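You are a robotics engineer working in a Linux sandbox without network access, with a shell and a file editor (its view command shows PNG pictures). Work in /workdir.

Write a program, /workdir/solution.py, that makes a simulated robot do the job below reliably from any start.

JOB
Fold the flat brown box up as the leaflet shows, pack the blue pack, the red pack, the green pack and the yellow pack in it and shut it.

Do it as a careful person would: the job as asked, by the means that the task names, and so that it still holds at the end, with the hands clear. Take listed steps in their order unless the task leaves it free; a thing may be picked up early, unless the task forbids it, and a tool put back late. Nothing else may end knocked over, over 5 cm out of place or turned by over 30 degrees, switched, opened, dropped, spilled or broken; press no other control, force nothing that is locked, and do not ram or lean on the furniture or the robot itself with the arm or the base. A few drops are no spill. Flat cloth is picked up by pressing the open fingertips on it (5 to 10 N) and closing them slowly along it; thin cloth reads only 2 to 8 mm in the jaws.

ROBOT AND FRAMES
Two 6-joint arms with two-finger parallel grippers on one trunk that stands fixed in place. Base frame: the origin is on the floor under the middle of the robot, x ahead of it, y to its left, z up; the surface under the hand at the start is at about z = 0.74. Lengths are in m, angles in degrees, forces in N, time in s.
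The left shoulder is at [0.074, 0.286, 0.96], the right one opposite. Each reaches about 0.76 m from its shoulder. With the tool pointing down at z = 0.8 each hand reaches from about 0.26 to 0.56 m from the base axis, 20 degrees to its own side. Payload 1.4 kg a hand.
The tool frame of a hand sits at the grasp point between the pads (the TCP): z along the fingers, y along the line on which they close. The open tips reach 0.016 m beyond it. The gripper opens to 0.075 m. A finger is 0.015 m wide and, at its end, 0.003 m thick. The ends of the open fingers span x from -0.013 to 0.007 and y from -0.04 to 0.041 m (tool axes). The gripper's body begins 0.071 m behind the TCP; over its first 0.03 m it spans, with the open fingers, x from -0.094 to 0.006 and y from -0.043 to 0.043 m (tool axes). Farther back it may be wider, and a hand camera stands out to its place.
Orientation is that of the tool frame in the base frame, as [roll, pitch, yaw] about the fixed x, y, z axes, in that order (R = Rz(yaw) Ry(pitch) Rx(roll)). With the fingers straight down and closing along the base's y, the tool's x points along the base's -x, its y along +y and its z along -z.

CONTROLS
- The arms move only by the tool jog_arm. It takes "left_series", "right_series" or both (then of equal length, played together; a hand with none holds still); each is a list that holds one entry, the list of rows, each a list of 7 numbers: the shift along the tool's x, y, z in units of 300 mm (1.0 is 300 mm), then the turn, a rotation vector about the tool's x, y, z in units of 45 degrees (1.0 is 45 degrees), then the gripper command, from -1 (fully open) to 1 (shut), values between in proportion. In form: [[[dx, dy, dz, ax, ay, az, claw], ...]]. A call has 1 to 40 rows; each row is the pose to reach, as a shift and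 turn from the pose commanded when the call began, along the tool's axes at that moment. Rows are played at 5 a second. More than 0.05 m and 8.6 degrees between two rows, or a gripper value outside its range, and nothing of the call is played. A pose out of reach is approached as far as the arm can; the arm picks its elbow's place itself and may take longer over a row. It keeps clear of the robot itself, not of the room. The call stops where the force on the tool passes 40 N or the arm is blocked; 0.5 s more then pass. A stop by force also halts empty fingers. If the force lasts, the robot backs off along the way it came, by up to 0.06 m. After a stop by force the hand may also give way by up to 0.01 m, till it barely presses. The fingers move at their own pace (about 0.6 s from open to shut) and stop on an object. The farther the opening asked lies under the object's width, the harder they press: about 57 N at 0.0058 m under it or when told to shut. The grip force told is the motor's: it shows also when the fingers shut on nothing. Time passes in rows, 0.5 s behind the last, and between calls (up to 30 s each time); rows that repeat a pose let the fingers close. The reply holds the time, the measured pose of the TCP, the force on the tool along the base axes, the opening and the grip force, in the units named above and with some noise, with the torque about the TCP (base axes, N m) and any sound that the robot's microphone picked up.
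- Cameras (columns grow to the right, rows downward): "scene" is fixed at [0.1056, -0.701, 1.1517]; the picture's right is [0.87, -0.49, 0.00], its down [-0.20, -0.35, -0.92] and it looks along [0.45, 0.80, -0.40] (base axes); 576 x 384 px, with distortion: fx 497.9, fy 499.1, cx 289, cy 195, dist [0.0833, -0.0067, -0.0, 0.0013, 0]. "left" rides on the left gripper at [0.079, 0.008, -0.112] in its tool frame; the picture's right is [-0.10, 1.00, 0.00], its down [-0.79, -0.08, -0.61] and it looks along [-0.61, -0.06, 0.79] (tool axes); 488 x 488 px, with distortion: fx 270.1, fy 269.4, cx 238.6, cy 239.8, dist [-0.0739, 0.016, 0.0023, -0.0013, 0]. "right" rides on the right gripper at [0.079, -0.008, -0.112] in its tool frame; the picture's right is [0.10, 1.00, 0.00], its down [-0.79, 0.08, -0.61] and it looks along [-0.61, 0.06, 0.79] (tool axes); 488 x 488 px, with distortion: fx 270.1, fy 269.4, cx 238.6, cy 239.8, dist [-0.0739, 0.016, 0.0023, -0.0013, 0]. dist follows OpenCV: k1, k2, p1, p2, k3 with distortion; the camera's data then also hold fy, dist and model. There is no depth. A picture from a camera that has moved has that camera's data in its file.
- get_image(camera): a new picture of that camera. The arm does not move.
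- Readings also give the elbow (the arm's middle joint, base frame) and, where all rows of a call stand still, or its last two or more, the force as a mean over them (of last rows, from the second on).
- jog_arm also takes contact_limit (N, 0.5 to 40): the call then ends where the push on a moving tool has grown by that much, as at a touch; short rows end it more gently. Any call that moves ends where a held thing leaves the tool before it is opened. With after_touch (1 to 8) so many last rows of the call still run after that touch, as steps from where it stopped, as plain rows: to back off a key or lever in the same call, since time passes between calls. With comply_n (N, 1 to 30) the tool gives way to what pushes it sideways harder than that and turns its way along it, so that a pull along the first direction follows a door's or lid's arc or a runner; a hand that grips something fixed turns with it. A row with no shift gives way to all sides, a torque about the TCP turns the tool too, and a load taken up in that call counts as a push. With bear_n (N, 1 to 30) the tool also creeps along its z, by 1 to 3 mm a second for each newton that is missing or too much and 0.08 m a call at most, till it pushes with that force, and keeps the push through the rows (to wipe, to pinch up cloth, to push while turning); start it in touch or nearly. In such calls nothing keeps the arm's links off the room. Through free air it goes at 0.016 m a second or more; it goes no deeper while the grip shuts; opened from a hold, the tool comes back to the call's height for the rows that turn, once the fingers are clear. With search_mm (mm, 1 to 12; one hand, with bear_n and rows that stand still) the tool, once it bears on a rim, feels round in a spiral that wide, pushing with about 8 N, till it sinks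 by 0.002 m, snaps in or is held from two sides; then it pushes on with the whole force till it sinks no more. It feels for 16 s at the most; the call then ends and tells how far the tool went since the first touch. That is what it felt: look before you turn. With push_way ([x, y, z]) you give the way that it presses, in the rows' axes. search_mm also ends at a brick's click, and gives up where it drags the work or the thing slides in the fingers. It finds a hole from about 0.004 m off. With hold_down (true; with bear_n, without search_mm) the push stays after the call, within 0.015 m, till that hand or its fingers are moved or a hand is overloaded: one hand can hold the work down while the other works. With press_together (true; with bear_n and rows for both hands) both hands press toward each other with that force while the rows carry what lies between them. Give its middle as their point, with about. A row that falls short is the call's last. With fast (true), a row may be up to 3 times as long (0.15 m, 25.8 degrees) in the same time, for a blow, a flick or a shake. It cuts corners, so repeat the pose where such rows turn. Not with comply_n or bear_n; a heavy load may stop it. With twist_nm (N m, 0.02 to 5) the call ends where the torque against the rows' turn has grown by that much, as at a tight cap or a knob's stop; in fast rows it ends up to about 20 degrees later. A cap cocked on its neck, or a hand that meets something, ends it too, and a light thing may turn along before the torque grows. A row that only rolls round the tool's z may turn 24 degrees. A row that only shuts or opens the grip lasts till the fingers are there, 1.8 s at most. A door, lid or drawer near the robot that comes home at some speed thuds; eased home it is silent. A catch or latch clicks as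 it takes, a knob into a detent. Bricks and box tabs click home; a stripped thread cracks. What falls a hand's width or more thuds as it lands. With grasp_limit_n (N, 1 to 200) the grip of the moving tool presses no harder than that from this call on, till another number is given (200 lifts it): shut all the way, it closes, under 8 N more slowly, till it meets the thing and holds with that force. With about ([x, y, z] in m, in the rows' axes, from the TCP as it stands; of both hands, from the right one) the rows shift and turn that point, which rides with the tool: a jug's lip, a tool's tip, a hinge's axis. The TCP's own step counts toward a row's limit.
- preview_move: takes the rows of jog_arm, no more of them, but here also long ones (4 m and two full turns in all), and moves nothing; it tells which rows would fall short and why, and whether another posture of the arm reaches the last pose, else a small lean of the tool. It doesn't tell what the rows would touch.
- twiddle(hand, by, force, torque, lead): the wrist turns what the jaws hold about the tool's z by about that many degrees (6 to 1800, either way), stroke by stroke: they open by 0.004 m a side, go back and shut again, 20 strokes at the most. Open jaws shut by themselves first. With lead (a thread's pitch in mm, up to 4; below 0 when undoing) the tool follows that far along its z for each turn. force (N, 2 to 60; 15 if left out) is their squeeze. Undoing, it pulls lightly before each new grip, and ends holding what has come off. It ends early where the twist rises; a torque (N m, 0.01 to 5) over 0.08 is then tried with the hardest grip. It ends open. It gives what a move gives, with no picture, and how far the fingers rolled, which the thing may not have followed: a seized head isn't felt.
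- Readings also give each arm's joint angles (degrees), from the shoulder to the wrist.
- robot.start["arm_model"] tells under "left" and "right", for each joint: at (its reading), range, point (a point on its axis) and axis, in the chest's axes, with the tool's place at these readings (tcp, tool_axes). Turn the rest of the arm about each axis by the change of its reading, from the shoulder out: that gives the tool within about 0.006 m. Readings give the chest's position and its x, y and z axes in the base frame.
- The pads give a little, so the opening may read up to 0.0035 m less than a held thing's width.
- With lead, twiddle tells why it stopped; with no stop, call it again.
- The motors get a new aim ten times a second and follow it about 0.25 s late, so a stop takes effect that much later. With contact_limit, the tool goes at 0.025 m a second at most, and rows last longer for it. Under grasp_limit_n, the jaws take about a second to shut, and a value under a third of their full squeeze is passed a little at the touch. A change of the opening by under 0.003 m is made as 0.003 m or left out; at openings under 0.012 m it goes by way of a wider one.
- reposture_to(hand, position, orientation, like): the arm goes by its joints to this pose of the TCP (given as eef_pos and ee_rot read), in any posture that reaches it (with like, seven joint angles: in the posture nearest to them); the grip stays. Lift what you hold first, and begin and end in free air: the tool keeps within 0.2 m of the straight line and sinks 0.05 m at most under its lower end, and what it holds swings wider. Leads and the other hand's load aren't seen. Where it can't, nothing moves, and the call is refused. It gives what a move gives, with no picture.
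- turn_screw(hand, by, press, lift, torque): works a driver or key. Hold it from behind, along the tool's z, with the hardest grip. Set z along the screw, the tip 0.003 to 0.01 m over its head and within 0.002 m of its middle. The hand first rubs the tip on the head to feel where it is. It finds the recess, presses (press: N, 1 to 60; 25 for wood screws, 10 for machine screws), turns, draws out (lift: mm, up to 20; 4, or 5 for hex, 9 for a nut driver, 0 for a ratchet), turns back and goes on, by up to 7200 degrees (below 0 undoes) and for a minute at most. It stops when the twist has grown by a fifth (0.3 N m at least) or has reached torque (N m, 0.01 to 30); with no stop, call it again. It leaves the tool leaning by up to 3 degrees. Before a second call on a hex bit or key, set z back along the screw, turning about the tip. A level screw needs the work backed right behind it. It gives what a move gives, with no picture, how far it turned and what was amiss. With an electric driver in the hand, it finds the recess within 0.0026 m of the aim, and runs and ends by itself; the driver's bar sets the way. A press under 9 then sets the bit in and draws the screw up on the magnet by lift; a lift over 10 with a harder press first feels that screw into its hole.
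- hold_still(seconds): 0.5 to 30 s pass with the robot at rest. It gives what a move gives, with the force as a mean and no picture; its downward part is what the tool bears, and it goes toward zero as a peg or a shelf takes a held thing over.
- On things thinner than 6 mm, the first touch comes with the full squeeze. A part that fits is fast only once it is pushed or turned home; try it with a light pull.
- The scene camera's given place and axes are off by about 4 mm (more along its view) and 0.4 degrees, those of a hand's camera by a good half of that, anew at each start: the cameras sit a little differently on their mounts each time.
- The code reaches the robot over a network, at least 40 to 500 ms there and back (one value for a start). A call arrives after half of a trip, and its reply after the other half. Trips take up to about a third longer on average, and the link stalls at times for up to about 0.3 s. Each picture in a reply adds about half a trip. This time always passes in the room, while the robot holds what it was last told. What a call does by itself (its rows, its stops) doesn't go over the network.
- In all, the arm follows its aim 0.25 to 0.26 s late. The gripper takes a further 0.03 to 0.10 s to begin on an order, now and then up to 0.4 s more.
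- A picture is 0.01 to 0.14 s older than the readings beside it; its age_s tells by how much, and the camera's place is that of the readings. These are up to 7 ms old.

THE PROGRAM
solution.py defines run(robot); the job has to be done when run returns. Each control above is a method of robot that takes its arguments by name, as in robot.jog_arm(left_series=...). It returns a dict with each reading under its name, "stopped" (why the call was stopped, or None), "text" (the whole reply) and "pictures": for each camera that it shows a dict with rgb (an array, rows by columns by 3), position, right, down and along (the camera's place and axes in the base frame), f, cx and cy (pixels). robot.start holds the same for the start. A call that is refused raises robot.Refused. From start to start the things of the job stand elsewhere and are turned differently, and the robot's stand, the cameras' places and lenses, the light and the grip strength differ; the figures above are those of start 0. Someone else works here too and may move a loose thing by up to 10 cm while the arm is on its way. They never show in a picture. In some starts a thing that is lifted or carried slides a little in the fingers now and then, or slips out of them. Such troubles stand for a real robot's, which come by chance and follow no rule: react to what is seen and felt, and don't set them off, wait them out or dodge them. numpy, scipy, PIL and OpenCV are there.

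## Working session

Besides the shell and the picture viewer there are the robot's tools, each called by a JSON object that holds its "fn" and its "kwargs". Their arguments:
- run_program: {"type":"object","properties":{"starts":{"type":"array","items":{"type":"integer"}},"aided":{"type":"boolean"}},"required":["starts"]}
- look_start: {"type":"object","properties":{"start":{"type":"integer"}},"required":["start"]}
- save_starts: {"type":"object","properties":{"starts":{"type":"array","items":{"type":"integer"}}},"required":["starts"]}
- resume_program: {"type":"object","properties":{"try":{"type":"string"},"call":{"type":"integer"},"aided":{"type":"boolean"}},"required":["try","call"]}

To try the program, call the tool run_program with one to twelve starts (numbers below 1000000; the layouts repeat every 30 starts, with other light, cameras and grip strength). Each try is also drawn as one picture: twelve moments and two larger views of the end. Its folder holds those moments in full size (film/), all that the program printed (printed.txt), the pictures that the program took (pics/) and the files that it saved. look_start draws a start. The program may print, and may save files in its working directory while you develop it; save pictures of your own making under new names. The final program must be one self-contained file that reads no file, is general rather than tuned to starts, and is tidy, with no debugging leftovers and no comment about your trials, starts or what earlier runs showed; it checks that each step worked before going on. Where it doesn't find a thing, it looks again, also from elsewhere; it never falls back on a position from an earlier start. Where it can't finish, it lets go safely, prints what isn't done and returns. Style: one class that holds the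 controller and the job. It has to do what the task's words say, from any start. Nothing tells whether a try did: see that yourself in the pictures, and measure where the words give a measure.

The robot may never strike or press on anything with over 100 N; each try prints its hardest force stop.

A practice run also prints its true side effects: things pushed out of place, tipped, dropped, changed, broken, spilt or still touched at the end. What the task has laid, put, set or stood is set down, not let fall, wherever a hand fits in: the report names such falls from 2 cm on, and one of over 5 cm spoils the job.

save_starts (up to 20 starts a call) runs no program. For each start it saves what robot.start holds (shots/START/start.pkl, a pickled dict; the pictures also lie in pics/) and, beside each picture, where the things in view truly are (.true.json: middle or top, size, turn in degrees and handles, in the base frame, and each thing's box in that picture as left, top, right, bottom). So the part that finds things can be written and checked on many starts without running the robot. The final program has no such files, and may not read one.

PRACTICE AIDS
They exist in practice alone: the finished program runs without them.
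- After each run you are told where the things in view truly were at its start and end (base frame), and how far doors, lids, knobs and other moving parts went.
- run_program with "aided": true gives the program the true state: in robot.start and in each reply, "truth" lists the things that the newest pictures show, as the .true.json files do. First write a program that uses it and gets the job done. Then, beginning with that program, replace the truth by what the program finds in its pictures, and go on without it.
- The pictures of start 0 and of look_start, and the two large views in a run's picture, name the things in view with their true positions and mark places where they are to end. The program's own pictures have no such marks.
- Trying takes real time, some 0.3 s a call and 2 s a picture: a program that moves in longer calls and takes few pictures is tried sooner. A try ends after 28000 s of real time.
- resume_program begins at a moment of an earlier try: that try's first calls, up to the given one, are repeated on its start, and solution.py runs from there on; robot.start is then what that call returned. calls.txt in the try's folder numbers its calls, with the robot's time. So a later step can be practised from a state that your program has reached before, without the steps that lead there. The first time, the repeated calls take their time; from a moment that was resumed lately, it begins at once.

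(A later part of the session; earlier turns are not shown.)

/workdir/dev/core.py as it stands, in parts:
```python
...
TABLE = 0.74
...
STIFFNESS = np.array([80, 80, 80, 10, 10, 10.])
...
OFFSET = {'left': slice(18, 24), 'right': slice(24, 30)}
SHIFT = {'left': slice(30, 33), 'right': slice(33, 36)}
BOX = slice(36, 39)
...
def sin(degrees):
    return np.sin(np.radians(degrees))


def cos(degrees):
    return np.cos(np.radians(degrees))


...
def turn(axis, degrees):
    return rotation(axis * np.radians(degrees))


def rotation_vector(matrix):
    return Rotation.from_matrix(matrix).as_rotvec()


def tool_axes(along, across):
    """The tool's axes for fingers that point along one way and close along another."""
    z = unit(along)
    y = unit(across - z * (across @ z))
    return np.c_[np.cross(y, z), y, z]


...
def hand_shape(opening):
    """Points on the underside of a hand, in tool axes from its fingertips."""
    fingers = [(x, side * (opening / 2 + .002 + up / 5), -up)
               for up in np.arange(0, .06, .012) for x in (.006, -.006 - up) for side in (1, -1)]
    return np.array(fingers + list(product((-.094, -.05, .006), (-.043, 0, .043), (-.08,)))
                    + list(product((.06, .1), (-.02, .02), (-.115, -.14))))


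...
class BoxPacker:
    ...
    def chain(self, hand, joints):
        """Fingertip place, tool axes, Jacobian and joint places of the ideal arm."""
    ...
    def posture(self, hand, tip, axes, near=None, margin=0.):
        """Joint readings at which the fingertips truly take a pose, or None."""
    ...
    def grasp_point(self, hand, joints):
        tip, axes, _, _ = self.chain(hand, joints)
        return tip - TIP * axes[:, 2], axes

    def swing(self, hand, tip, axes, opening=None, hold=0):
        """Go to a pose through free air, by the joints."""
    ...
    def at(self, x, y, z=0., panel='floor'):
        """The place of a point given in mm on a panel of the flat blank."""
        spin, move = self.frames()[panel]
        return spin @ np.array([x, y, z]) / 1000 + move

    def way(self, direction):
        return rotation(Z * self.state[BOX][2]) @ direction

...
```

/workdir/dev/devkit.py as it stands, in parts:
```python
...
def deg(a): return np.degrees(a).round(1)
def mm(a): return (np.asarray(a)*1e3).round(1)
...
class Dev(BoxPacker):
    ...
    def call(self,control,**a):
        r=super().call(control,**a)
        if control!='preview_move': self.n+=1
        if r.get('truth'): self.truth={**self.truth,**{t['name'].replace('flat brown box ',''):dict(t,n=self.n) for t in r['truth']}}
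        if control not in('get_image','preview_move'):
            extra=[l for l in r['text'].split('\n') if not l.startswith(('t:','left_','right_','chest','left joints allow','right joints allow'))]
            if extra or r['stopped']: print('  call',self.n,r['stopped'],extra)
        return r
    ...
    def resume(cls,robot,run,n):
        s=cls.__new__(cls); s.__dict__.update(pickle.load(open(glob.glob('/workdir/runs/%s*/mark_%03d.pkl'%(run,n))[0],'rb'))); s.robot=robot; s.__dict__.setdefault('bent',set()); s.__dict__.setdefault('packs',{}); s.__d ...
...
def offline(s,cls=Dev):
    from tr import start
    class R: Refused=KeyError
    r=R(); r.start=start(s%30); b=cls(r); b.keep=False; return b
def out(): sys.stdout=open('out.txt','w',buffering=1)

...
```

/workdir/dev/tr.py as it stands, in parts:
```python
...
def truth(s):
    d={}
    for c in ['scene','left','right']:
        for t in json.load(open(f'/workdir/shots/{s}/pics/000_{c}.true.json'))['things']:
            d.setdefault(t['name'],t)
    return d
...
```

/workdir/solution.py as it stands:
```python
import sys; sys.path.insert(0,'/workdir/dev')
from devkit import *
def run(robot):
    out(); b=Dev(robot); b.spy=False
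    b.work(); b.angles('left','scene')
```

```bash
cd /workdir; sed -i "s/'left joints allow','right joints allow'))/'left joints allow','right joints allow','stops so far'))/" dev/devkit.py
cat > s <<'EOF'
#!/bin/bash
# short summary of the last N runs
cd /workdir; for d in $(ls -d runs/${1:-$(ls runs | tail -1 | cut -c1-3)}*); do echo "## $d"; grep -E "${2:-DONE|TROUBLE|Stopped|call }" $d/out.txt | grep -vE "^ +call [0-9]+ None \['stops so far[^,]*(,[^']*)?'\]$" | sed -e "s/'stops so far[^']*'//" -e 's/  */ /g' | cut -c1-${3:-150} | head -${4:-60}; tail -4 $d/printed.txt | cut -c1-200; done
EOF
grep -vE "^ +call [0-9]+ None \['stops so far" runs/066_start3/out.txt | sed -e "s/'stops so far[^']*'//" -e 's/  */ /g' | cut -c1-170
```

```text
===== find the box
MARK 20 DONE find the box t 36.1
===== fold the sides up
 call 23 stopped in row 19 (left hand): the force on the tool passed its limit at 40 N (the readings are from after the stop); the commanded pose is now the measured one 
 TROUBLE 23 a move was cut short: stopped in row 19 (left hand): the force on the tool passed its limit at 40 N (the readings are from after the stop); the commanded pose
 26 true 0.465 0.147 -1 
 est [0.98 1.01] [0.464 0.144] -1 
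top 28 l tip [-84.8 5.9 0. ] err [ 10.8 5.9 -20.1] rot [ 1.6 -3.4 0.8] F [-5. -1. 28.] w 6.0 N 0.1
 31 true 0.463 0.147 -2 
 est [0.99 1. ] [0.461 0.144] -2 
top 33 l tip [-108.2 6.7 13. ] err [-12.6 6.7 -7.1] rot [ 2.1 2.6 -0.6] F [-6. -1. 30.] w 47.0 N 9.0
 36 true 0.460 0.147 -2 LS 24
 est [0.96 1. ] [0.458 0.144] -2 LS 22
top 38 l tip [-85.4 6.4 1.8] err [ 6.9 6.4 -18.3] rot [ 1.5 -2.9 0.2] F [-4. 0. 29.] w 11.2 N 2.4
 41 true 0.458 0.147 -2 LS 66
 est [0.99 1. ] [0.455 0.144] -2 LS 67
closed 43 l tip [-64.2 6.8 4.1] err [-7.7 6.8 -5. ] rot [ 2.1 1.3 -0.2] F [-5. -1. 29.] w 26.2 N 7.9
flat 44 l tip [-66. 7.5 3.1] err [-8.8 7.5 -4.3] rot [1.6 1.4 1.4] F [-3. 0. 26.] w 26.0 N 5.6
 47 true 0.458 0.147 -2 LFE -9 LBE -9 LS 84
 est [0.96 0.98] [0.456 0.145] -2 LS 85 LFE -7 LBE -7
gripped 50 l tip [-104.7 4.3 14. ] err [0. 0. 0.] rot [0. 0. 0.] F [-0. -0. 0.] w 10.3 N 0.1
slid 51 l tip [-137.9 153.8 17.4] err [0. 0. 0.] rot [0. 0. 0.] F [ 1. -0. -0.] w 2.2 N 30.3
 54 true 0.421 0.299 0 LFE -9 LBE -9 LS 84
 est [0.9 0.98] [0.419 0.298] 0 LS 86 LFE -9 LBE -7
top 66 l tip [79.5 1.5 2.4] err [-16.2 1.5 -16.8] rot [-1.2 2.5 -0.2] F [ 6. 0. 21.] w 31.0 N 0.0
 69 true 0.417 0.299 0 LFE -9 LBE -9 LS 84 RS 25
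 est [0.93 0.98] [0.416 0.299] 0 LS 83 LFE -8 LBE -7 RS 24
top 71 l tip [65.7 1.6 -4.8] err [-26.1 1.6 -24. ] rot [-0.9 4.7 0.4] F [ 6. 1. 19.] w 0.0 N 17.6
 74 true 0.412 0.298 0 LFE -9 LBE -9 LS 84 RS 12
 est [0.9 0.99] [0.411 0.298] 0 LS 82 LFE -7 RS 11
 call 76 stopped in row 14 (left hand): the force on the tool passed its limit at 63 N (the readings are from after the stop); the commanded pose is now the measured one 
 TROUBLE 76 a move was cut short: stopped in row 14 (left hand): the force on the tool passed its limit at 63 N (the readings are from after the stop); the commanded pose
 79 true 0.409 0.299 -1 LFE -9 LBE -9 LS 84 RS 14
 est [0.92 0.99] [0.408 0.299] 0 LS 82 LFE -7 RS 13
top 81 l tip [86.4 -5.6 6.7] err [ -8.1 -5.6 -12.5] rot [-2.3 1.7 -1.1] F [ 8. 1. 19.] w 40.3 N 2.8
 84 true 0.389 0.301 -3 LFE -9 LBE -9 LS 83 RS 28
 est [0.97 0.97] [0.388 0.301] -3 LS 85 LFE -6 RS 29
top 86 l tip [72.3 -2.5 1. ] err [-17.8 -2.5 -18.2] rot [-1.7 4.1 -0.5] F [ 7. 1. 19.] w 24.3 N 0.0
 89 true 0.387 0.301 -3 LFE -9 LBE -9 LS 83 RS 58
 est [0.95 0.97] [0.385 0.3 ] -3 LS 87 LFE -7 LBE -10 RS 59
closed 91 l tip [58.6 -3.7 1.4] err [-1.2 -3.7 -5.6] rot [-1.5 -0.1 -0.1] F [ 6. 1. 17.] w 20.3 N 3.2
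flat 92 l tip [58.6 -3.4 -3.3] err [-1.7 -3.4 -9. ] rot [-0.7 0.3 0.1] F [ 1. -0. 24.] w 20.5 N 5.5
 95 true 0.376 0.302 -4 LFE -9 LBE -9 LS 83 RS 78
 est [0.96 0.98] [0.375 0.301] -4 LS 82 LFE -8 LBE -7 RS 79
MARK 95 DONE fold the sides up t 220.9
===== fold the ears in
gripped 98 l tip [-107. 0.7 16.2] err [0. 0. 0.] rot [0. 0. 0.] F [ 0. -0. 0.] w 10.0 N 0.2
slid 99 l tip [-43.4 -3. 17.8] err [0. 0. 0.] rot [0. 0. 0.] F [-1. 1. -1.] w 2.2 N 30.9
 102 true 0.430 0.301 0 LFE -9 LBE -9 LS 84 RS 78
 est [0.89 0.98] [0.428 0.299] 0 LS 85 LFE -9 LBE -8 RS 79
swept 105 l tip [-54.2 98.9 -0.8] err [-3.7 -0.1 -5.7] rot [ 0.7 0.2 -0.4] F [ 1. -0. 19.] w 27.0 N 0.0
 109 true 0.430 0.301 0 LFE -9 LBE 42 LS 79 RS 78
 est [0.99 1.02] [0.427 0.3 ] 0 LS 78 LFE -8 LBE 39 RS 79
swept 113 l tip [-58.4 50.2 0.2] err [-1.9 -1.3 -5.6] rot [ 0.2 -0.8 -1. ] F [ 2. -1. 18.] w 59.0 N 0.2
 117 true 0.428 0.302 0 LFE -9 LBE 91 LS 70 RS 78
 est [0.96 1.01] [0.426 0.301] 0 LS 68 LFE -9 LBE 89 RS 79
swept 120 l tip [ 43.9 101.2 -0.8] err [-6.5 2.2 -5.7] rot [0.2 2.1 0.3] F [-3. 0. 23.] w 26.5 N 0.3
 124 true 0.429 0.302 0 LFE -9 LBE 91 LS 70 RS 74 RBE 41
 est [0.88 0.94] [0.427 0.302] 0 LS 69 LFE -8 LBE 89 RS 76 RBE 37
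swept 128 l tip [58.3 54.2 0.4] err [ 1.9 2.7 -5.4] rot [0. 0.2 0.9] F [-2. 0. 22.] w 58.7 N 0.2
 132 true 0.423 0.298 -2 LFE -9 LBE 91 LS 70 RS 62 RBE 96
 est [0.9 1.01] [0.422 0.297] -2 LS 70 LFE -8 LBE 89 RS 66 RBE 93
gripped 135 l tip [-105. 2.9 15.9] err [0. 0. 0.] rot [0. 0. 0.] F [-0. -0. 1.] w 11.2 N 1.4
slid 136 l tip [-100.2 3. 19.2] err [0. 0. 0.] rot [0. 0. 0.] F [-0. 0. -1.] w 2.2 N 32.4
 139 true 0.420 0.298 -2 LFE -9 LBE 91 LS 84 RS 62 RBE 96
 est [0.83 0.99] [0.418 0.297] -2 LS 85 LFE -8 LBE 89 RS 63 RBE 93
swept 142 l tip [ -54.2 -100.3 0.4] err [-3.7 -1.3 -4.5] rot [-1.5 0.6 0.3] F [ 1. 0. 20.] w 27.8 N 0.0
 146 true 0.419 0.298 -2 LFE 39 LBE 91 LS 80 RS 62 RBE 96
 est [0.88 0.95] [0.418 0.297] -2 LS 78 LFE 41 LBE 89 RS 62 RBE 95
swept 149 l tip [-51. -53.5 0.9] err [-0. -0. -4.6] rot [-1.1 -0. 0.1] F [ 1. 1. 19.] w 47.0 N 0.2
 153 true 0.418 0.296 -3 LFE 79 LBE 91 LS 73 RS 62 RBE 96
 est [0.95 0.94] [0.416 0.295] -3 LS 73 LFE 81 LBE 89 RS 62 RBE 95
gripped 156 l tip [93.7 0.6 14.1] err [0. 0. 0.] rot [0. 0. 0.] F [-1. 0. 1.] w 10.3 N 0.8
slid 157 l tip [94. 0.7 16.4] err [0. 0. 0.] rot [0. 0. 0.] F [-1. 0. -1.] w 2.2 N 29.9
 160 true 0.414 0.296 -3 LFE 78 LBE 91 LS 73 RS 78 RBE 96
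 est [0.87 0.96] [0.413 0.297] -2 LS 68 LFE 86 LBE 89 RS 79 RBE 95
swept 163 l tip [ 44.2 -100.4 -0. ] err [-6.3 -1.3 -5. ] rot [-0.2 1.9 -0.3] F [-3. 1. 23.] w 26.0 N 0.1
 167 true 0.414 0.296 -2 LFE 78 LBE 91 LS 73 RFE 42 RS 75 RBE 96
 est [0.83 0.91] [0.412 0.295] -2 LS 65 LFE 88 LBE 89 RS 76 RFE 41 RBE 94
swept 170 l tip [ 40.6 -62.5 0.3] err [-8.8 -3. -5.5] rot [-1. 2.4 -0.3] F [-2. 1. 22.] w 55.3 N 0.0
 174 true 0.416 0.296 -2 LFE 78 LBE 91 LS 73 RFE 73 RS 67 RBE 96
 est [0.88 0.97] [0.414 0.294] -2 LS 65 LFE 90 LBE 89 RS 68 RFE 73 RBE 94
MARK 174 DONE fold the ears in t 445.6
===== clear the table
MARK 186 DONE clear the table t 468.9
===== lock the front wall
gripped 189 l tip [-103.8 0.9 13.9] err [0. 0. 0.] rot [0. 0. 0.] F [0. 0. 1.] w 2.0 N 57.4
slid 190 l tip [-98.9 0.3 19.7] err [0. 0. 0.] rot [0. 0. 0.] F [ 0. 0. -1.] w 2.2 N 30.6
 193 true 0.414 0.295 -2 LFE 78 LBE 91 LS 84 RFE 72 RS 67 RBE 96
 est [0.9 0.96] [0.411 0.294] -2 LS 86 LFE 90 LBE 89 RS 68 RFE 73 RBE 94
gripped 196 l tip [93.7 1.5 15.4] err [0. 0. 0.] rot [0. 0. 0.] F [ 0. -0. 1.] w 9.7 N 1.5
slid 197 l tip [99.2 1.2 20.9] err [0. 0. 0.] rot [0. 0. 0.] F [-1. 0. -0.] w 2.2 N 30.7
 200 true 0.414 0.293 -2 LFE 78 LBE 91 LS 84 RFE 72 RS 79 RBE 96
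 est [0.87 0.96] [0.413 0.293] -2 LS 85 LFE 88 LBE 89 RS 79 RFE 74 RBE 94
top 203 l tip [ -22.5 -127.1 15. ] err [-0.5 -5.6 -4.3] rot [-2.2 -0.1 -0.3] F [-2. -4. 30.] w 51.0 N 8.7
 206 true 0.415 0.296 -2 IW 17 LFE 78 WT 6 LBE 91 LS 84 RFE 72 RS 79 RBE 95
 est [0.84 0.98] [0.412 0.293] -2 WT 7 IW 25 LS 85 LFE 88 LBE 89 RS 79 RFE 74 RBE 94
gripped 209 l tip [-105.6 -0.1 14.7] err [0. 0. 0.] rot [0. 0. 0.] F [0. 0. 0.] w 10.0 N 0.1
slid 210 l tip [ -74.4 -108.3 18.4] err [0. 0. 0.] rot [0. 0. 0.] F [-0. 1. -0.] w 2.2 N 31.0
 213 true 0.432 0.191 -1 IW 17 LFE 78 WT 6 LBE 91 LS 84 RFE 72 RS 78 RBE 95
 est [0.94 0.98] [0.43 0.19] 0 WT 7 IW 25 LS 85 LFE 88 LBE 89 RS 79 RFE 74 RBE 93
MARK 213 before roll t 519.2
down 217 r tip [ -59.1 -194.3 5.4] err [0. 0. 0.] rot [0. 0. 0.] F [-5. -6. 9.] w 3.0 N 0.0
 call 218 stopped in row 6 (right hand): the force on the tool passed its limit at 40 N (the readings are from after the stop); the commanded pose is now the measured one
 TROUBLE 218 a move was cut short: stopped in row 6 (right hand): the force on the tool passed its limit at 40 N (the readings are from after the stop); the commanded pos
 call 223 None ['left hand out of reach, approached as far as the arm can: row 1 (row 1: joint 4 at its end (1 is at the shoulder); short by 0.02 m and 11.0 degrees)', ]
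Stopped, as a move was cut short: out of reach. Not done: lock the front wall, fold the wings and the flap, raise the back wall, pack the blue pack, pack the red pack, pa
 227 true 0.432 0.199 -1 LFE 78 LBE 76 LS 84 RS 78 RBE 95
```

```bash
cd /workdir; grep -vE "^ +call [0-9]+ None \['stops so far" runs/066_start22/out.txt | sed -e "s/'stops so far[^']*'//" -e 's/  */ /g' | grep -vE "^(gripped|slid|swept| est)" | cut -c1-170; ls runs/066_start22 runs/066_start22/film | head -30 | tr '\n' ' '
```

```text
===== find the box
MARK 20 DONE find the box t 29.6
===== fold the sides up
top 23 l tip [-103.6 1. 15.4] err [-8. 1. -3.8] rot [0.5 2. 0.2] F [-6. 2. 30.] w 50.0 N 8.5
 26 true 0.452 0.225 -10 LS 25
top 28 l tip [-79.2 1.2 4.5] err [ 12.4 1.2 -14.7] rot [ 0.3 -2.9 1.1] F [-5. 1. 27.] w 15.0 N 6.8
 31 true 0.451 0.225 -10 LS 68
closed 33 l tip [-65.4 0.4 6.1] err [-9.1 0.4 -2.2] rot [0.4 2.5 0.5] F [-6. 2. 27.] w 27.3 N 7.3
flat 34 l tip [-65.7 0.6 5.3] err [-8.8 0.6 -1.3] rot [0.7 1.6 0.3] F [-3. 0. 25.] w 26.9 N 6.0
 37 true 0.452 0.225 -10 LBE -7 LS 84 LFE -7
 44 true 0.427 0.298 -1 LBE -7 LS 84 LFE -7
top 56 l tip [84.6 -1.9 6. ] err [-11. -1.9 -13.2] rot [-1.9 2.4 -0.6] F [ 6. 1. 20.] w 35.7 N 0.1
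 59 true 0.425 0.298 -1 LBE -7 LS 84 LFE -7 RS 23
top 61 l tip [75.5 -0.9 3.3] err [-16.4 -0.9 -15.9] rot [-1.3 3. -0.4] F [ 4. 1. 21.] w 3.5 N 11.4
 64 true 0.422 0.298 -2 LBE -7 LS 84 LFE -7 RS 68
closed 66 l tip [50.8 -0.7 3.4] err [-5.4 -0.7 -5. ] rot [-1. 0.7 0.5] F [ 2. 1. 22.] w 27.3 N 4.2
flat 67 l tip [52.2 -0.4 -1.9] err [-4.6 -0.4 -8.5] rot [-0.1 1. 0.7] F [-0. 0. 25.] w 27.6 N 5.3
 70 true 0.415 0.298 -2 LBE -7 LS 84 LFE -7 RS 81
MARK 70 DONE fold the sides up t 149.9
===== fold the ears in
 77 true 0.433 0.295 0 LBE -7 LS 84 LFE -7 RS 81
 84 true 0.432 0.295 0 LBE 40 LS 80 LFE -7 RS 81
 92 true 0.431 0.296 0 LBE 89 LS 71 LFE -7 RS 81
 99 true 0.431 0.296 0 LBE 89 LS 71 LFE -7 RS 77 RBE 41
 107 true 0.432 0.296 -1 LBE 89 LS 71 LFE -7 RS 67 RBE 87
 114 true 0.435 0.296 -1 LBE 89 LS 84 LFE -7 RS 67 RBE 87
 121 true 0.435 0.295 -1 LBE 89 LS 80 LFE 39 RS 67 RBE 87
 128 true 0.434 0.294 -1 LBE 89 LS 74 LFE 77 RS 67 RBE 87
 135 true 0.429 0.295 -1 LBE 89 LS 74 LFE 77 RS 82 RBE 87
 142 true 0.430 0.295 -1 LBE 89 LS 74 LFE 77 RFE 39 RS 78 RBE 87
 149 true 0.430 0.294 -1 LBE 89 LS 74 LFE 77 RFE 77 RS 73 RBE 87
MARK 149 DONE fold the ears in t 371.5
===== clear the table
 154 blue miss 0.36 [ 0.4144 -0.0138] 66 0.031 ('true', [0.416, -0.017, 0.755], 66.0, 0, 'err', array([-1.6, 3.2]))
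down 155 r tip [ -12.9 -308.6 4.2] err [0. 0. 0.] rot [0. 0. 0.] F [-0. 0. 1.] w 53.9 N 0.1
carried 157 r tip [ 3.6 -559.7 40.6] err [0. 0. 0.] rot [0. 0. 0.] F [ 1. 1. -0.] w 30.4 N 12.6
set 158 r tip [ 3.2 -556.4 3.5] err [0. 0. 0.] rot [0. 0. 0.] F [-0. -0. 4.] w 30.4 N 12.9
 160 blue miss 0.36 [ 0.4278 -0.2623] 36 0.031 ('true', [0.433, -0.264, 0.755], 35.0, 0, 'err', array([-5.2, 1.7]))
 168 green miss 0.59 [ 0.5514 -0.0172] 44 0.02 ('true', [0.553, -0.019, 0.75], 43.0, 0, 'err', array([-1.6, 1.8]))
down 169 r tip [ 123.6 -312.1 3.9] err [0. 0. 0.] rot [0. 0. 0.] F [-0. 0. -0.] w 57.0 N 0.0
carried 171 r tip [ 145.3 -553.8 44.3] err [0. 0. 0.] rot [0. 0. 0.] F [-2. 1. 1.] w 31.1 N 12.7
set 172 r tip [ 146.5 -551. 5.4] err [0. 0. 0.] rot [0. 0. 0.] F [0. 0. 0.] w 31.1 N 12.7
 174 green miss 0.56 [ 0.5718 -0.2598] 44 0.02 ('true', [0.576, -0.259, 0.75], 43.0, 0, 'err', array([-4.2, -0.8]))
MARK 175 DONE clear the table t 429.4
===== lock the front wall
 182 true 0.435 0.291 -1 LBE 89 LS 84 LFE 77 RFE 76 RS 73 RBE 87
 189 true 0.434 0.292 -1 LBE 89 LS 84 LFE 77 RFE 76 RS 82 RBE 87
top 192 l tip [ -21.6 -129.5 17.2] err [ 0.4 -8. -2. ] rot [-3. -0.5 0.1] F [-1. -4. 30.] w 50.8 N 8.7
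 195 true 0.434 0.291 -1 LBE 89 IW 19 LS 84 WT 6 LFE 77 RFE 76 RS 82 RBE 87
 202 true 0.433 0.189 0 LBE 89 IW 19 LS 84 WT 6 LFE 77 RFE 76 RS 82 RBE 87
MARK 202 before roll t 478.1
down 206 r tip [ -60.7 -184. 5.1] err [0. 0. 0.] rot [0. 0. 0.] F [-2. -1. 1.] w 2.1 N 0.0
lifted 207 r tip [-52. -95.5 60.9] err [8. 2.5 6.7] rot [ 1.4 -1.5 -0.5] F [-1. -3. 1.] w 49.3 N 0.1
roll 208 r tip [-53.1 -84.8 59.6] err [6.9 1.7 4.6] rot [ 0.9 -1.2 -0.7] F [ 0. -3. 3.] w 49.7 N 0.1
roll 209 r tip [-54.9 -78.7 50.8] err [ 5.1 -0.3 2.8] rot [ 0.2 -0.4 -0.6] F [-0. -2. 8.] w 49.7 N 0.7
roll 210 r tip [-56.7 -76.6 43.9] err [ 3.3 -2.7 6.6] rot [-0.1 0.2 -0.7] F [-1. -3. 13.] w 47.3 N 1.9
roll 211 r tip [-56.3 -74.8 40.8] err [ 3.7 -1.8 11.3] rot [-0.1 0.1 -0.1] F [-2. -4. 15.] w 42.3 N 1.9
roll 212 r tip [-55.1 -71.8 42. ] err [ 4.9 1. 19. ] rot [ 0.5 -0.8 -0.1] F [-3. -4. 16.] w 35.7 N 0.2
roll 213 r tip [-52.9 -63.1 40.6] err [ 7.1 9.9 21.3] rot [ 2.2 -1.4 0.3] F [-2. -2. 12.] w 24.1 N 0.4
squeezed 214 r tip [-52.2 -64.8 40. ] err [ 7.8 6.7 22. ] rot [ 1.5 -1.5 -0.5] F [-2. -4. 11.] w 17.1 N 30.0
MARK 214 squeezed t 507.6
 217 true 0.433 0.189 0 LBE 80 IW 130 LS 87 WT 21 LFE 90 FW 90 RFE 90 RS 87 RBE 87
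 call 218 None ['left hand out of reach, approached as far as the arm can: row 13 (row 13: the arm would meet the other arm; short by 0.006 m and 1.0 degrees)']
 TROUBLE 218 a move was cut short: out of reach
 225 true 0.421 0.191 3 LBE 80 IW 79 LS 84 WT 10 LFE 83 FW 52 RFE 81 RS 82 RBE 86
MARK 225 before roll t 537.9
 call 228 stopped in row 8 (left hand): the force on the tool passed its limit at 41 N (the readings are from after the stop); the commanded pose is now the measured one 
 TROUBLE 228 a move was cut short: stopped in row 8 (left hand): the force on the tool passed its limit at 41 N (the readings are from after the stop); the commanded pose
 call 230 None ['left hand out of reach, approached as far as the arm can: row 1 (row 1: joint 4 at its end (1 is at the shoulder); short by 0.015 m and 3.0 degrees)', ]
Stopped, as a move was cut short: out of reach. Not done: lock the front wall, fold the wings and the flap, raise the back wall, pack the blue pack, pack the red pack, pa
 234 true 0.419 0.185 3 LBE 71 LS 84 LFE 82 RS 82 RBE 86
runs/066_start22: calls.txt film film.png mark_020.pkl mark_026.pkl mark_031.pkl mark_037.pkl mark_044.pkl mark_059.pkl mark_064.pkl mark_070.pkl mark_077.pkl mark_084.pkl mark_092.pkl mark_099.pkl mark_107.pkl mark_114.pkl mark_121.pkl mark_128.pkl mark_135.pkl mark_142.pkl mark_149.pkl mark_175.pkl mark_182.pkl mark_189.pkl mark_195.pkl mark_202.pkl mark_214.pkl mark_217.pkl 
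```

```bash
cd /workdir; grep -vE "^ +call [0-9]+ None \['stops so far" runs/047_start14/out.txt | sed -e "s/'stops so far[^']*'//" -e 's/  */ /g' | cut -c1-170 | head -50; cat runs/066_start22/printed.txt | tail -30 | cut -c1-200; ls runs/066_start22/pics | tail -12 | tr '\n' ' '
```

```text
pin camera side [-1. 0.0067 -0. ]
pin 208 l tip [-58.1 15.9 1.6] err [-2.1 0.9 -1.4] rot [0.4 0.4 0.3] F [ 0. 4. 24.] w 2.9 N 0.1
MARK 208 pinned t 387.8
lean 25 -1
down 210 r tip [ -60.6 -186.5 2.8] err [0. 0. 0.] rot [0. 0. 0.] F [-1. -0. 2.] w 3.8 N 0.0
 211 true ([0.406, 0.19, 0.741], 0.0, 0) LBE 80 IW 19 WT 6 LFE 82 LS 84 RFE 77 RS 82 RBE 79
lifted 212 r tip [-55.3 -94.4 60.7] err [4.7 3.7 6.4] rot [ 1.8 -0.7 -0.1] F [-1. -2. 0.] w 50.0 N 0.0
 213 true ([0.406, 0.19, 0.741], 0.0, 0) LBE 80 IW 30 WT 13 LFE 88 FW 82 LS 82 RFE 87 RS 77 RBE 79
roll 214 r tip [-55.3 -84.2 59.2] err [4.7 2.2 4.2] rot [ 1.2 -0.8 -0.3] F [-1. -3. 3.] w 50.2 N 0.6
 215 true ([0.406, 0.19, 0.741], 0.0, 0) LBE 80 IW 30 WT 13 LFE 91 FW 90 LS 82 RFE 92 RS 77 RBE 79
roll 216 r tip [-55.5 -79. 50.5] err [ 4.5 -0.5 2.5] rot [ 0.7 -0.4 -0.6] F [-1. -2. 7.] w 50.3 N 1.1
 217 true ([0.406, 0.19, 0.741], 0.0, 0) LBE 80 IW 44 WT 20 LFE 94 FW 91 LS 82 RFE 94 RS 77 RBE 79
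roll 218 r tip [-56. -77.5 41.9] err [ 4. -3.6 4.6] rot [ 0.1 0.1 -0.7] F [-1. -4. 13.] w 47.9 N 1.8
 219 true ([0.406, 0.19, 0.741], 0.0, 0) LBE 79 IW 74 WT 16 LFE 95 FW 91 LS 82 RFE 93 RS 78 RBE 79
roll 220 r tip [-55.8 -76. 39.3] err [ 4.2 -3. 9.8] rot [ 0.2 0. -0.3] F [-2. -4. 15.] w 42.0 N 1.4
 221 true ([0.406, 0.19, 0.741], 0.0, 0) LBE 79 IW 89 WT 18 LFE 94 FW 91 LS 82 RFE 92 RS 80 RBE 79
roll 222 r tip [-54.1 -66.3 31.8] err [5.9 6.5 8.8] rot [ 1.7 -0.7 0.2] F [-1. -1. 10.] w 33.8 N 1.6
 223 true ([0.406, 0.19, 0.741], 0.0, 0) LBE 79 IW 105 WT 19 LFE 90 FW 89 LS 82 RFE 90 RS 82 RBE 79
roll 224 r tip [-53.5 -66.4 30.1] err [ 6.5 6.5 10.8] rot [ 1.5 -1.2 -0.1] F [-1. -2. 9.] w 25.3 N 9.2
 225 true ([0.406, 0.19, 0.741], 0.0, 0) LBE 79 IW 114 WT 24 LFE 90 FW 89 LS 84 RFE 90 RS 84 RBE 79
squeezed 226 r tip [-54.2 -70.5 29.3] err [ 5.8 1. 11.3] rot [ 0.6 -1.1 -0.8] F [-1. -4. 9.] w 12.3 N 38.4
 227 true ([0.406, 0.19, 0.741], 0.0, 0) LBE 79 IW 125 WT 41 LFE 90 FW 90 LS 87 RFE 90 RS 87 RBE 79
MARK 227 squeezed t 410.9
[[ 0.0067 1. 0. ]
 [ 1. -0.0067 0. ]
 [ 0. 0. -1. ]]
 230 true ([0.406, 0.19, 0.742], -1.0, 0) LBE 74 BW -1 IW 122 WT 57 LFE 90 FW 91 LS 88 RFE 90 RS 88 RBE 79
MARK 230 over t 421.6
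touch 231 l tip [ 77.8 -72.4 52.7] err [0. 0. 0.] rot [0. 0. 0.] F [1. 1. 0.] w 4.0 N 0.0
 232 true ([0.406, 0.19, 0.742], -1.0, 0) LBE 74 BW -1 IW 122 WT 57 LFE 90 FW 91 LS 88 RFE 90 RS 88 RBE 79
press 233 l tip [ 78. -73.1 48.8] err [-0. -0.1 -2.2] rot [-0.2 0.1 -0. ] F [-2. 1. 5.] w 4.0 N 0.1
 234 true ([0.406, 0.19, 0.742], -1.0, 0) LBE 74 BW -1 IW 122 WT 57 LFE 90 FW 91 LS 88 RFE 90 RS 88 RBE 79
press 235 l tip [ 77.4 -73.6 47.7] err [-0.6 -0.6 -3.3] rot [-0.1 0.4 0.1] F [-2. 1. 14.] w 4.0 N 0.1
 236 true ([0.406, 0.19, 0.742], -1.0, 0) LBE 74 BW -1 IW 122 WT 57 LFE 90 FW 91 LS 88 RFE 90 RS 88 RBE 79
press 237 l tip [ 77. -73.5 46.4] err [-1. -0.5 -4.6] rot [0. 0.6 0.1] F [-3. 1. 22.] w 4.0 N 0.2
 238 true ([0.406, 0.19, 0.742], -1.0, 0) LBE 74 BW -1 IW 122 WT 58 LFE 90 FW 91 LS 88 RFE 90 RS 88 RBE 79
 call 239 None ['left hand out of reach, approached as far as the arm can: row 2 (row 2: the arm would meet the other arm; short by 0.009 m and 1.0 degrees)']
232_scene.json 232_scene.png 248_left.json 248_left.png 256_left.json 256_left.png 257_scene.json 257_scene.png 265_left.json 265_left.png 266_scene.json 266_scene.png 
```

```bash
cd /workdir; python3 - <<'EOF'
import cv2,glob
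fs=sorted(glob.glob('runs/066_start22/pics/*'))
print([f.split('/')[-1] for f in fs if f.endswith('png')][-14:])
print(sorted(glob.glob('runs/066_start22/film/*')))
EOF
tail -22 runs/066_start22/calls.txt | cut -c1-120; tail -14 runs/066_start3/calls.txt | cut -c1-120; cat dev/p11.py
```

```text
['203_right.png', '211_left.png', '212_scene.png', '218_left.png', '219_scene.png', '224_left.png', '225_scene.png', '231_left.png', '232_scene.png', '248_left.png', '256_left.png', '257_scene.png', '265_left.png', '266_scene.png']
['runs/066_start22/film/00_0s.png', 'runs/066_start22/film/01_30s.png', 'runs/066_start22/film/02_78s.png', 'runs/066_start22/film/03_102s.png', 'runs/066_start22/film/04_150s.png', 'runs/066_start22/film/05_197s.png', 'runs/066_start22/film/06_288s.png', 'runs/066_start22/film/07_346s.png', 'runs/066_start22/film/08_414s.png', 'runs/066_start22/film/09_451s.png', 'runs/066_start22/film/10_535s.png', 'runs/066_start22/film/11_557s.png']
213 505.2 s jog_arm
214 507.6 s jog_arm
215 511.6 s jog_arm
216 518.5 s jog_arm
217 518.7 s get_image
218 522.1 s jog_arm
219 524.8 s jog_arm
220 528.1 s jog_arm
221 531.1 s jog_arm
222 535.4 s jog_arm
223 537.9 s jog_arm
224 538.0 s get_image
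225 538.3 s get_image
226 541.1 s jog_arm
227 545.2 s jog_arm
228 547.5 s jog_arm
229 551.5 s jog_arm
230 552.4 s jog_arm
231 554.9 s jog_arm
232 556.8 s jog_arm
233 556.9 s get_image
234 557.2 s get_image
214 523.4 s jog_arm
215 527.1 s jog_arm
216 530.8 s jog_arm
217 532.7 s jog_arm
218 534.6 s jog_arm
219 538.7 s jog_arm
220 540.8 s jog_arm
221 544.1 s jog_arm
222 547.4 s jog_arm
223 548.3 s jog_arm
224 549.7 s jog_arm
225 550.6 s jog_arm
226 550.8 s get_image
227 551.1 s get_image
import sys; sys.path.insert(0,'/workdir/dev')
from devkit import *
run=sys.argv[1]; b=offline(int(run.split('start')[1])); ims=[]
for n in sys.argv[2].split(','):
    for f in glob.glob('/workdir/runs/%s/view_%03d_*.pkl'%(run,int(n))):
        v,d=load_view(b,f); b.state=d['state']; b.truth=d['truth']; b.take_truth(False); im=b.draw(v); cv2.putText(im,n,(5,30),0,1,(0,255,255),2); ims.append(im)
sheet(ims,3,scale=float(sys.argv[3]) if len(sys.argv)>3 else .55)
```

```bash
cd /workdir; python3 - <<'EOF'
import cv2,glob
import numpy as np
fs=['runs/066_start22/pics/248_left.png','runs/066_start22/pics/256_left.png','runs/066_start22/film/10_535s.png','runs/066_start22/film/11_557s.png','runs/066_start3/film/10_*','runs/066_start3/film/11_*']
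ims=[cv2.imread(glob.glob(f)[0]) for f in fs]
print([i.shape for i in ims])
ims=[cv2.resize(i,(int(i.shape[1]*400/i.shape[0]),400)) for i in ims]
W=max(i.shape[1] for i in ims)
M=np.zeros((800,W*3,3),'u1')
for k,i in enumerate(ims): M[k//3*400:k//3*400+400,k%3*W:k%3*W+i.shape[1]]=i
cv2.imwrite('v/a.png',M)
EOF
```

```text
[(488, 488, 3), (488, 488, 3), (400, 640, 3), (400, 640, 3), (400, 640, 3), (400, 640, 3)]
```

View /workdir/v/a.png

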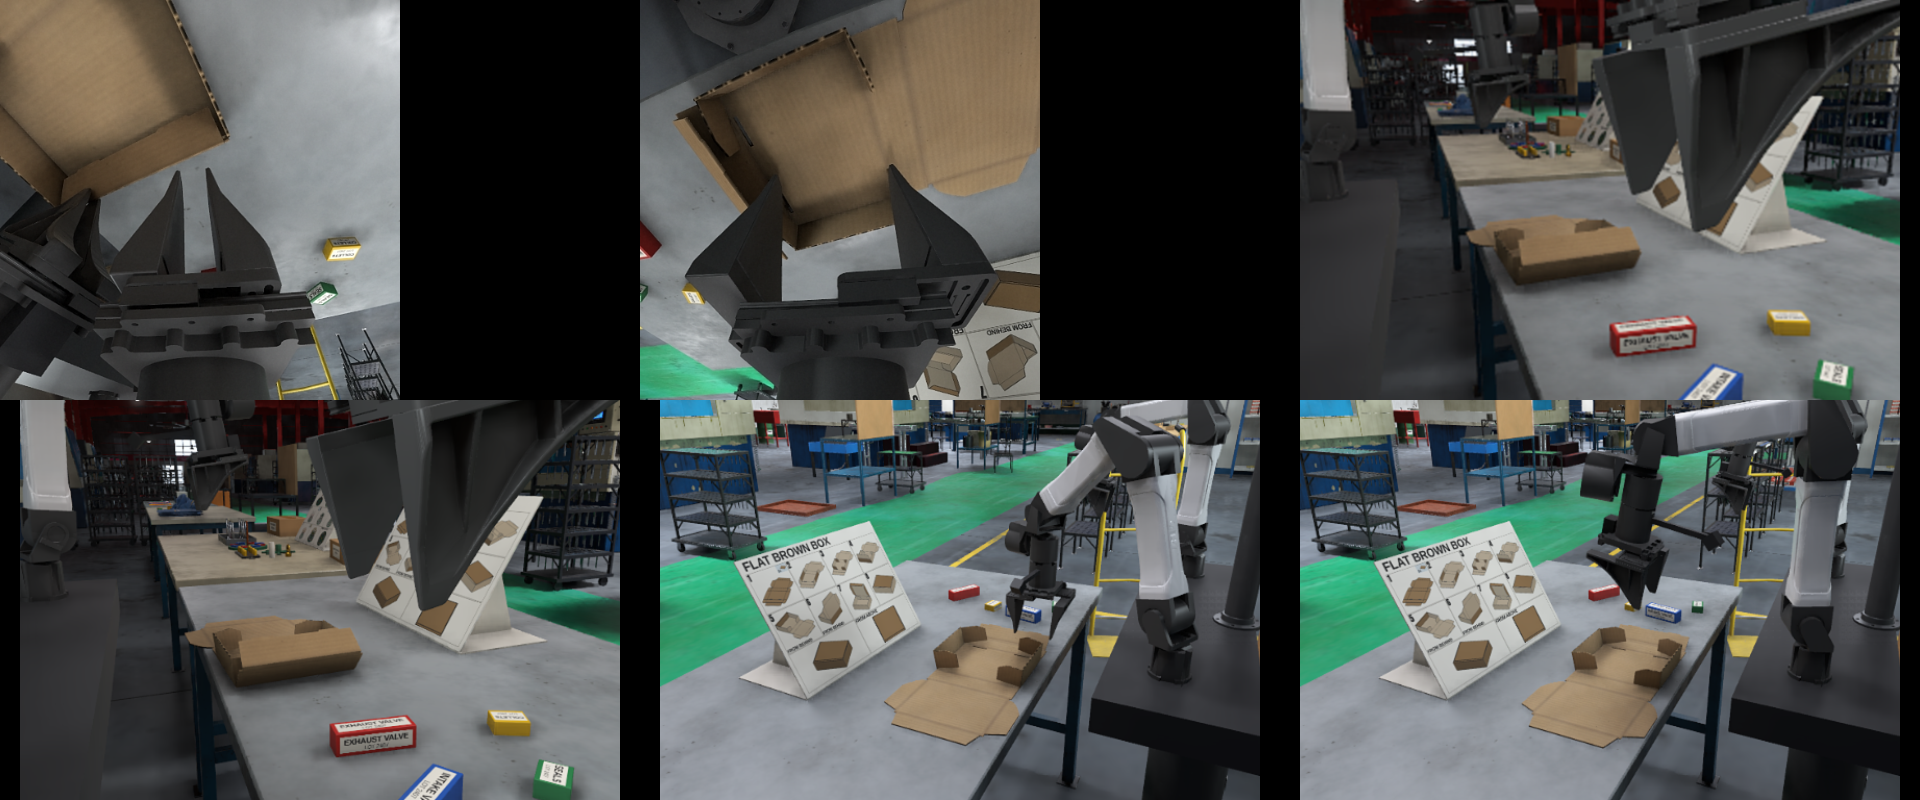

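```bash
cd /workdir/dev; cat > p12.py <<'EOF'
from devkit import *
for run,n in (('066_start3',213),('066_start22',202),('042_start14',206)):
    o=offline(int(run.split('start')[1])); b=Dev.resume(o.robot,run,n)
    print(run,b.state[BOX],{k:(v[0][:2].round(3),round(np.degrees(np.arctan2(v[1][1,0],v[1][0,0])))) for k,v in b.packs.items()})
    print({k:t['centre'] for k,t in b.truth.items() if 'pack' in k})
    hand='right'; place=-60
    def waypoint(out, up, tilt, width):
        outward = b.way(-Y)
        across = cos(tilt) * outward - sin(tilt) * Z
        axes = turn(across, lean) @ tool_axes(-sin(tilt) * outward - cos(tilt) * Z, flip * across)
        return (b.at(place, -74 - out, up) + across * width / 2, axes)
    for lean, flip in [(lean * sign, flip) for lean in (0,10,18,25, 32) for sign in (1, -1) for flip in (1, -1)]:
        ok=[b.posture(hand,*waypoint(*w),margin=.1) is not None for w in ((110, 5, 40, .003), (-14, 64, 30, .04), (-8, 20, 0, .01))]
        if sum(ok)>1:
            t,a=waypoint(108,6,40,.003); P=t+hand_shape(.003)@a.T
            print('  ',lean,flip,ok,'z',a[:,2].round(2),'cam',a[:,0].round(2),'low',mm(np.sort(P[20:,2])[:2]-TABLE),P[20:][P[20:,2].argmin()].round(3))
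EOF
python3 p12.py
```

```text
066_start3 [0.4298 0.1902 6.2742] {'blue': (array([ 0.449, -0.11 ]), -11), 'green': (array([ 0.38 , -0.204]), 106), 'yellow': (array([ 0.55 , -0.139]), 74), 'red': (array([ 0.66 , -0.189]), 57)}
{'blue pack': [0.45, -0.101, 0.755], 'red pack': [0.664, -0.182, 0.754], 'green pack': [0.379, -0.196, 0.75], 'yellow pack': [0.549, -0.13, 0.749]}
   0 -1 [True, True, False] z [ 0.01  0.64 -0.77] cam [-1.    0.01  0.  ] low [38.7 38.7] [ 0.461 -0.078  0.779]
   0 -1 [True, True, False] z [ 0.01  0.64 -0.77] cam [-1.    0.01  0.  ] low [38.7 38.7] [ 0.461 -0.078  0.779]
   10 -1 [True, True, True] z [ 0.18  0.63 -0.75] cam [-0.98  0.12 -0.13] low [37.  44.4] [ 0.348 -0.075  0.777]
   -10 -1 [True, True, False] z [-0.17  0.63 -0.75] cam [-0.99 -0.1   0.13] low [25.2 31.1] [ 0.474 -0.066  0.765]
   18 -1 [True, True, True] z [ 0.31  0.61 -0.73] cam [-0.95  0.21 -0.24] low [34.3 47.5] [ 0.337 -0.073  0.774]
   -18 -1 [True, True, False] z [-0.3   0.61 -0.73] cam [-0.95 -0.19  0.24] low [13.4 23.8] [ 0.482 -0.057  0.753]
   25 -1 [True, True, True] z [ 0.43  0.58 -0.69] cam [-0.9   0.28 -0.32] low [31.  39.6] [ 0.328 -0.07   0.771]
   32 -1 [True, True, True] z [ 0.53  0.54 -0.65] cam [-0.84  0.35 -0.41] low [26.3 26.9] [ 0.222 -0.035  0.766]
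066_start22 [0.4326 0.1939 6.2825] {'blue': (array([ 0.431, -0.26 ]), 36), 'red': (array([ 0.441, -0.12 ]), -5), 'yellow': (array([ 0.611, -0.133]), -21), 'green': (array([ 0.572, -0.26 ]), 44)}
{'blue pack': [0.433, -0.264, 0.755], 'red pack': [0.445, -0.123, 0.754], 'green pack': [0.576, -0.259, 0.75], 'yellow pack': [0.619, -0.138, 0.749]}
   0 -1 [True, True, False] z [ 0.    0.64 -0.77] cam [-1.  0.  0.] low [38.7 38.7] [ 0.466 -0.074  0.779]
   0 -1 [True, True, False] z [ 0.    0.64 -0.77] cam [-1.  0.  0.] low [38.7 38.7] [ 0.466 -0.074  0.779]
   10 -1 [True, True, True] z [ 0.17  0.63 -0.75] cam [-0.98  0.11 -0.13] low [37.  44.4] [ 0.353 -0.072  0.777]
   -10 -1 [True, True, False] z [-0.17  0.63 -0.75] cam [-0.98 -0.11  0.13] low [25.2 31.1] [ 0.479 -0.062  0.765]
   18 -1 [True, True, True] z [ 0.31  0.61 -0.73] cam [-0.95  0.2  -0.24] low [34.3 47.5] [ 0.342 -0.07   0.774]
   -18 -1 [True, True, False] z [-0.31  0.61 -0.73] cam [-0.95 -0.2   0.24] low [13.4 23.8] [ 0.487 -0.052  0.753]
   25 -1 [True, True, True] z [ 0.42  0.58 -0.69] cam [-0.91  0.27 -0.32] low [31.  39.6] [ 0.333 -0.067  0.771]
   32 -1 [True, True, True] z [ 0.53  0.54 -0.65] cam [-0.85  0.34 -0.41] low [26.3 26.9] [ 0.227 -0.033  0.766]
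042_start14 [ 0.4022  0.1918 -0.0067] {}
{'blue pack': [0.277, -0.298, 0.755], 'red pack': [0.456, -0.223, 0.754], 'green pack': [0.317, -0.181, 0.75], 'yellow pack': [0.385, -0.183, 0.749]}
   0 -1 [True, True, False] z [ 0.    0.64 -0.77] cam [-1.    0.01 -0.  ] low [38.7 38.7] [ 0.434 -0.076  0.779]
   0 -1 [True, True, False] z [ 0.    0.64 -0.77] cam [-1.    0.01 -0.  ] low [38.7 38.7] [ 0.434 -0.076  0.779]
   10 -1 [True, True, True] z [ 0.18  0.63 -0.75] cam [-0.98  0.12 -0.13] low [37.  44.4] [ 0.321 -0.074  0.777]
   -10 -1 [True, True, False] z [-0.17  0.63 -0.75] cam [-0.99 -0.1   0.13] low [25.2 31.1] [ 0.447 -0.065  0.765]
   18 -1 [True, True, True] z [ 0.31  0.61 -0.73] cam [-0.95  0.21 -0.24] low [34.3 47.5] [ 0.31  -0.071  0.774]
   -18 -1 [True, True, False] z [-0.3   0.61 -0.73] cam [-0.95 -0.19  0.24] low [13.4 23.8] [ 0.455 -0.055  0.753]
   25 -1 [True, True, True] z [ 0.43  0.58 -0.69] cam [-0.9   0.28 -0.32] low [31.  39.6] [ 0.301 -0.069  0.771]
   32 -1 [True, True, True] z [ 0.53  0.54 -0.65] cam [-0.85  0.35 -0.41] low [26.3 26.9] [ 0.195 -0.034  0.766]
```

```bash
cd /workdir; for f in $(grep -l preview_move runs/*/solution.py | tail -2); do echo "# $f"; cat $f | head -40; head -12 $(dirname $f)/out.txt | cut -c1-300; done
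```

```text
# runs/003_start0/solution.py
import os, time, sys, pickle
import numpy as np
def run(robot):
    print(os.getcwd(), sys.path[:3], os.listdir('.'))
    print([a for a in dir(robot) if not a.startswith('_')])
    print(robot.start.keys())
    t=time.time()
    r=robot.jog_arm(left_series=[[[0,0,0.05,0,0,0,1],[0,0,0.1,0,0,0,1],[0,0,0.1,0,0,0,1]]])
    print(time.time()-t, r['text'], r.keys(), list(r['pictures']))
    print([x['name'] for x in r.get('truth',[])] if isinstance(r.get('truth'),list) else r.get('truth'))
    t=time.time()
    r=robot.get_image(camera='scene')
    print(time.time()-t, r['text'], r.keys(), list(r['pictures']))
    print(r.get('truth'))
    t=time.time()
    r=robot.hold_still(seconds=0.5)
    print(time.time()-t, r['text'], r.keys(), list(r['pictures']))
    t=time.time()
    r=robot.preview_move(left_series=[[[0,0,0.05,0,0,0,1],[-2,0,0.1,0,0,0,1]]])
    print(time.time()-t, r['text'], r.keys(), list(r['pictures']))
    try:
        print(os.listdir('/workdir'))
    except Exception as e: print(e)
# runs/064_start14/solution.py
import sys; sys.path.insert(0,'/workdir/dev')
from devkit import *
def ok(b,h,tip,axes,load):
    j=b.posture(h,tip,axes)
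    if j is None: return 'n'
    j=j+b.chain(h,j)[2].T@np.r_[load,0,0,0]/STIFFNESS
    s,A=b.grasp_point(h,b.sent[h]); p,T=b.grasp_point(h,j)
    row=np.r_[(p-s)@A/.3,rotation_vector(A.T@T)/(np.pi/4),.5].tolist()
    t=b.robot.preview_move(**{h+'_series':[[row]]})['text']
    return 'X' if 'other arm' in t else 's' if 'short' in t and 'no row' not in t else '.'
def run(robot):
    out(); b=Dev.resume(robot,'047_start14',230)
    print(b.pose('right'))
    for f in (None,14):
        if f: b.move(right=(None,None,0,-f*Z),hold=2)
        for psi in (-40,-20,0,20,40,60,90,180):
            for lean in (0,8):
                ax=turn(X,-lean)@turn(Z,psi)@tool_axes(-Z,X)
                print(f,psi,lean,''.join(ok(b,'left',b.at(x,-72,51),ax,23*(.06*X-Z)) for x in range(90,20,-10)))
(array([0.3469, 0.1195, 0.7682]), array([[-0.897 ,  0.0124,  0.4418],
       [ 0.0097,  0.9999, -0.0083],
       [-0.4419, -0.0031, -0.8971]]))
None -40 0 ......X
None -40 8 ......X
None -20 0 .......
None -20 8 .......
None 0 0 .......
None 0 8 .......
None 20 0 X......
None 20 8 .......
None 40 0 X......head: cannot open 'runs/003_start0/out.txt' for reading: No such file or directory
```

```bash
cd /workdir; cat runs/064_start14/out.txt | tail -32 | paste - - - - | cut -c1-150; cat > solution.py <<'EOF'
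import sys; sys.path.insert(0,'/workdir/dev')
from devkit import *
def row(b,h,tip,axes,load):
    j=b.posture(h,tip,axes)
    if j is None: return None
    j=j+b.chain(h,j)[2].T@np.r_[load,0,0,0]/STIFFNESS
    s,A=b.grasp_point(h,b.sent[h]); p,T=b.grasp_point(h,j)
    return np.r_[(p-s)@A/.3,rotation_vector(A.T@T)/(np.pi/4),.7].tolist()
first=[1]
def ok(b,L,R):
    l,r=row(b,'left',*L),row(b,'right',*R)
    if l is None or r is None: return 'n'
    t=b.robot.preview_move(left_series=[[[0,0,0,0,0,0,.7],l]],right_series=[[r,r]])['text']
    c='X' if 'other arm' in t else 's' if 'short' in t and 'no row' not in t else '.'
    if c not in first: first.append(c); print(t[:400])
    return c
def run(robot):
    out(); b=Dev.resume(robot,'066_start22',202)
    print(deg(b.state[OFFSET['left']]),mm(b.state[SHIFT['left']]),deg(b.state[OFFSET['right']]),mm(b.state[SHIFT['right']]))
    b.swing('left',b.at(70,60,130),tool_axes(-Z,X))
    b.swing('right',b.at(-60,-120,130),turn(-Y,25)@tool_axes(-Z,Y))
    for place,lean in ((-60,25),(-60,12),(-60,35)):
        R=(b.at(place,-70,25),turn(-Y,lean)@tool_axes(-Z,Y),-14*Z)
        print(place,lean,R[1][:,2].round(2))
        for psi in (-40,-20,0):
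            print('  ',psi,[''.join(ok(b,(b.at(x,-72,51),turn(X,-ty)@turn(Y,-tx)@turn(Z,psi)@tool_axes(-Z,X),24*(.06*X-Z)),R) for x in (85,70,55,40,25)) for ty,tx in ((0,0),(12,0),(0,10),(12,10))])
    b.call('get_image',camera='scene')
EOF
```

```text
None -40 0 ......X	None -40 8 ......X	None -20 0 .......	None -20 8 .......
None 0 0 .......	None 0 8 .......	None 20 0 X......	None 20 8 .......
None 40 0 X......	None 40 8 .......	None 60 0 X....XX	None 60 8 .....XX
None 90 0 ....XXX	None 90 8 ...XXXX	None 180 0 sssssss	None 180 8 sssssss
14 -40 0 .......	14 -40 8 .....XX	14 -20 0 .......	14 -20 8 .......
14 0 0 .......	14 0 8 .......	14 20 0 .......	14 20 8 .......
14 40 0 .....XX	14 40 8 .......	14 60 0 ...XXXX	14 60 8 ....XXX
14 90 0 ...XXXX	14 90 8 ..XXXXX	14 180 0 sssssss	14 180 8 sssssss
```

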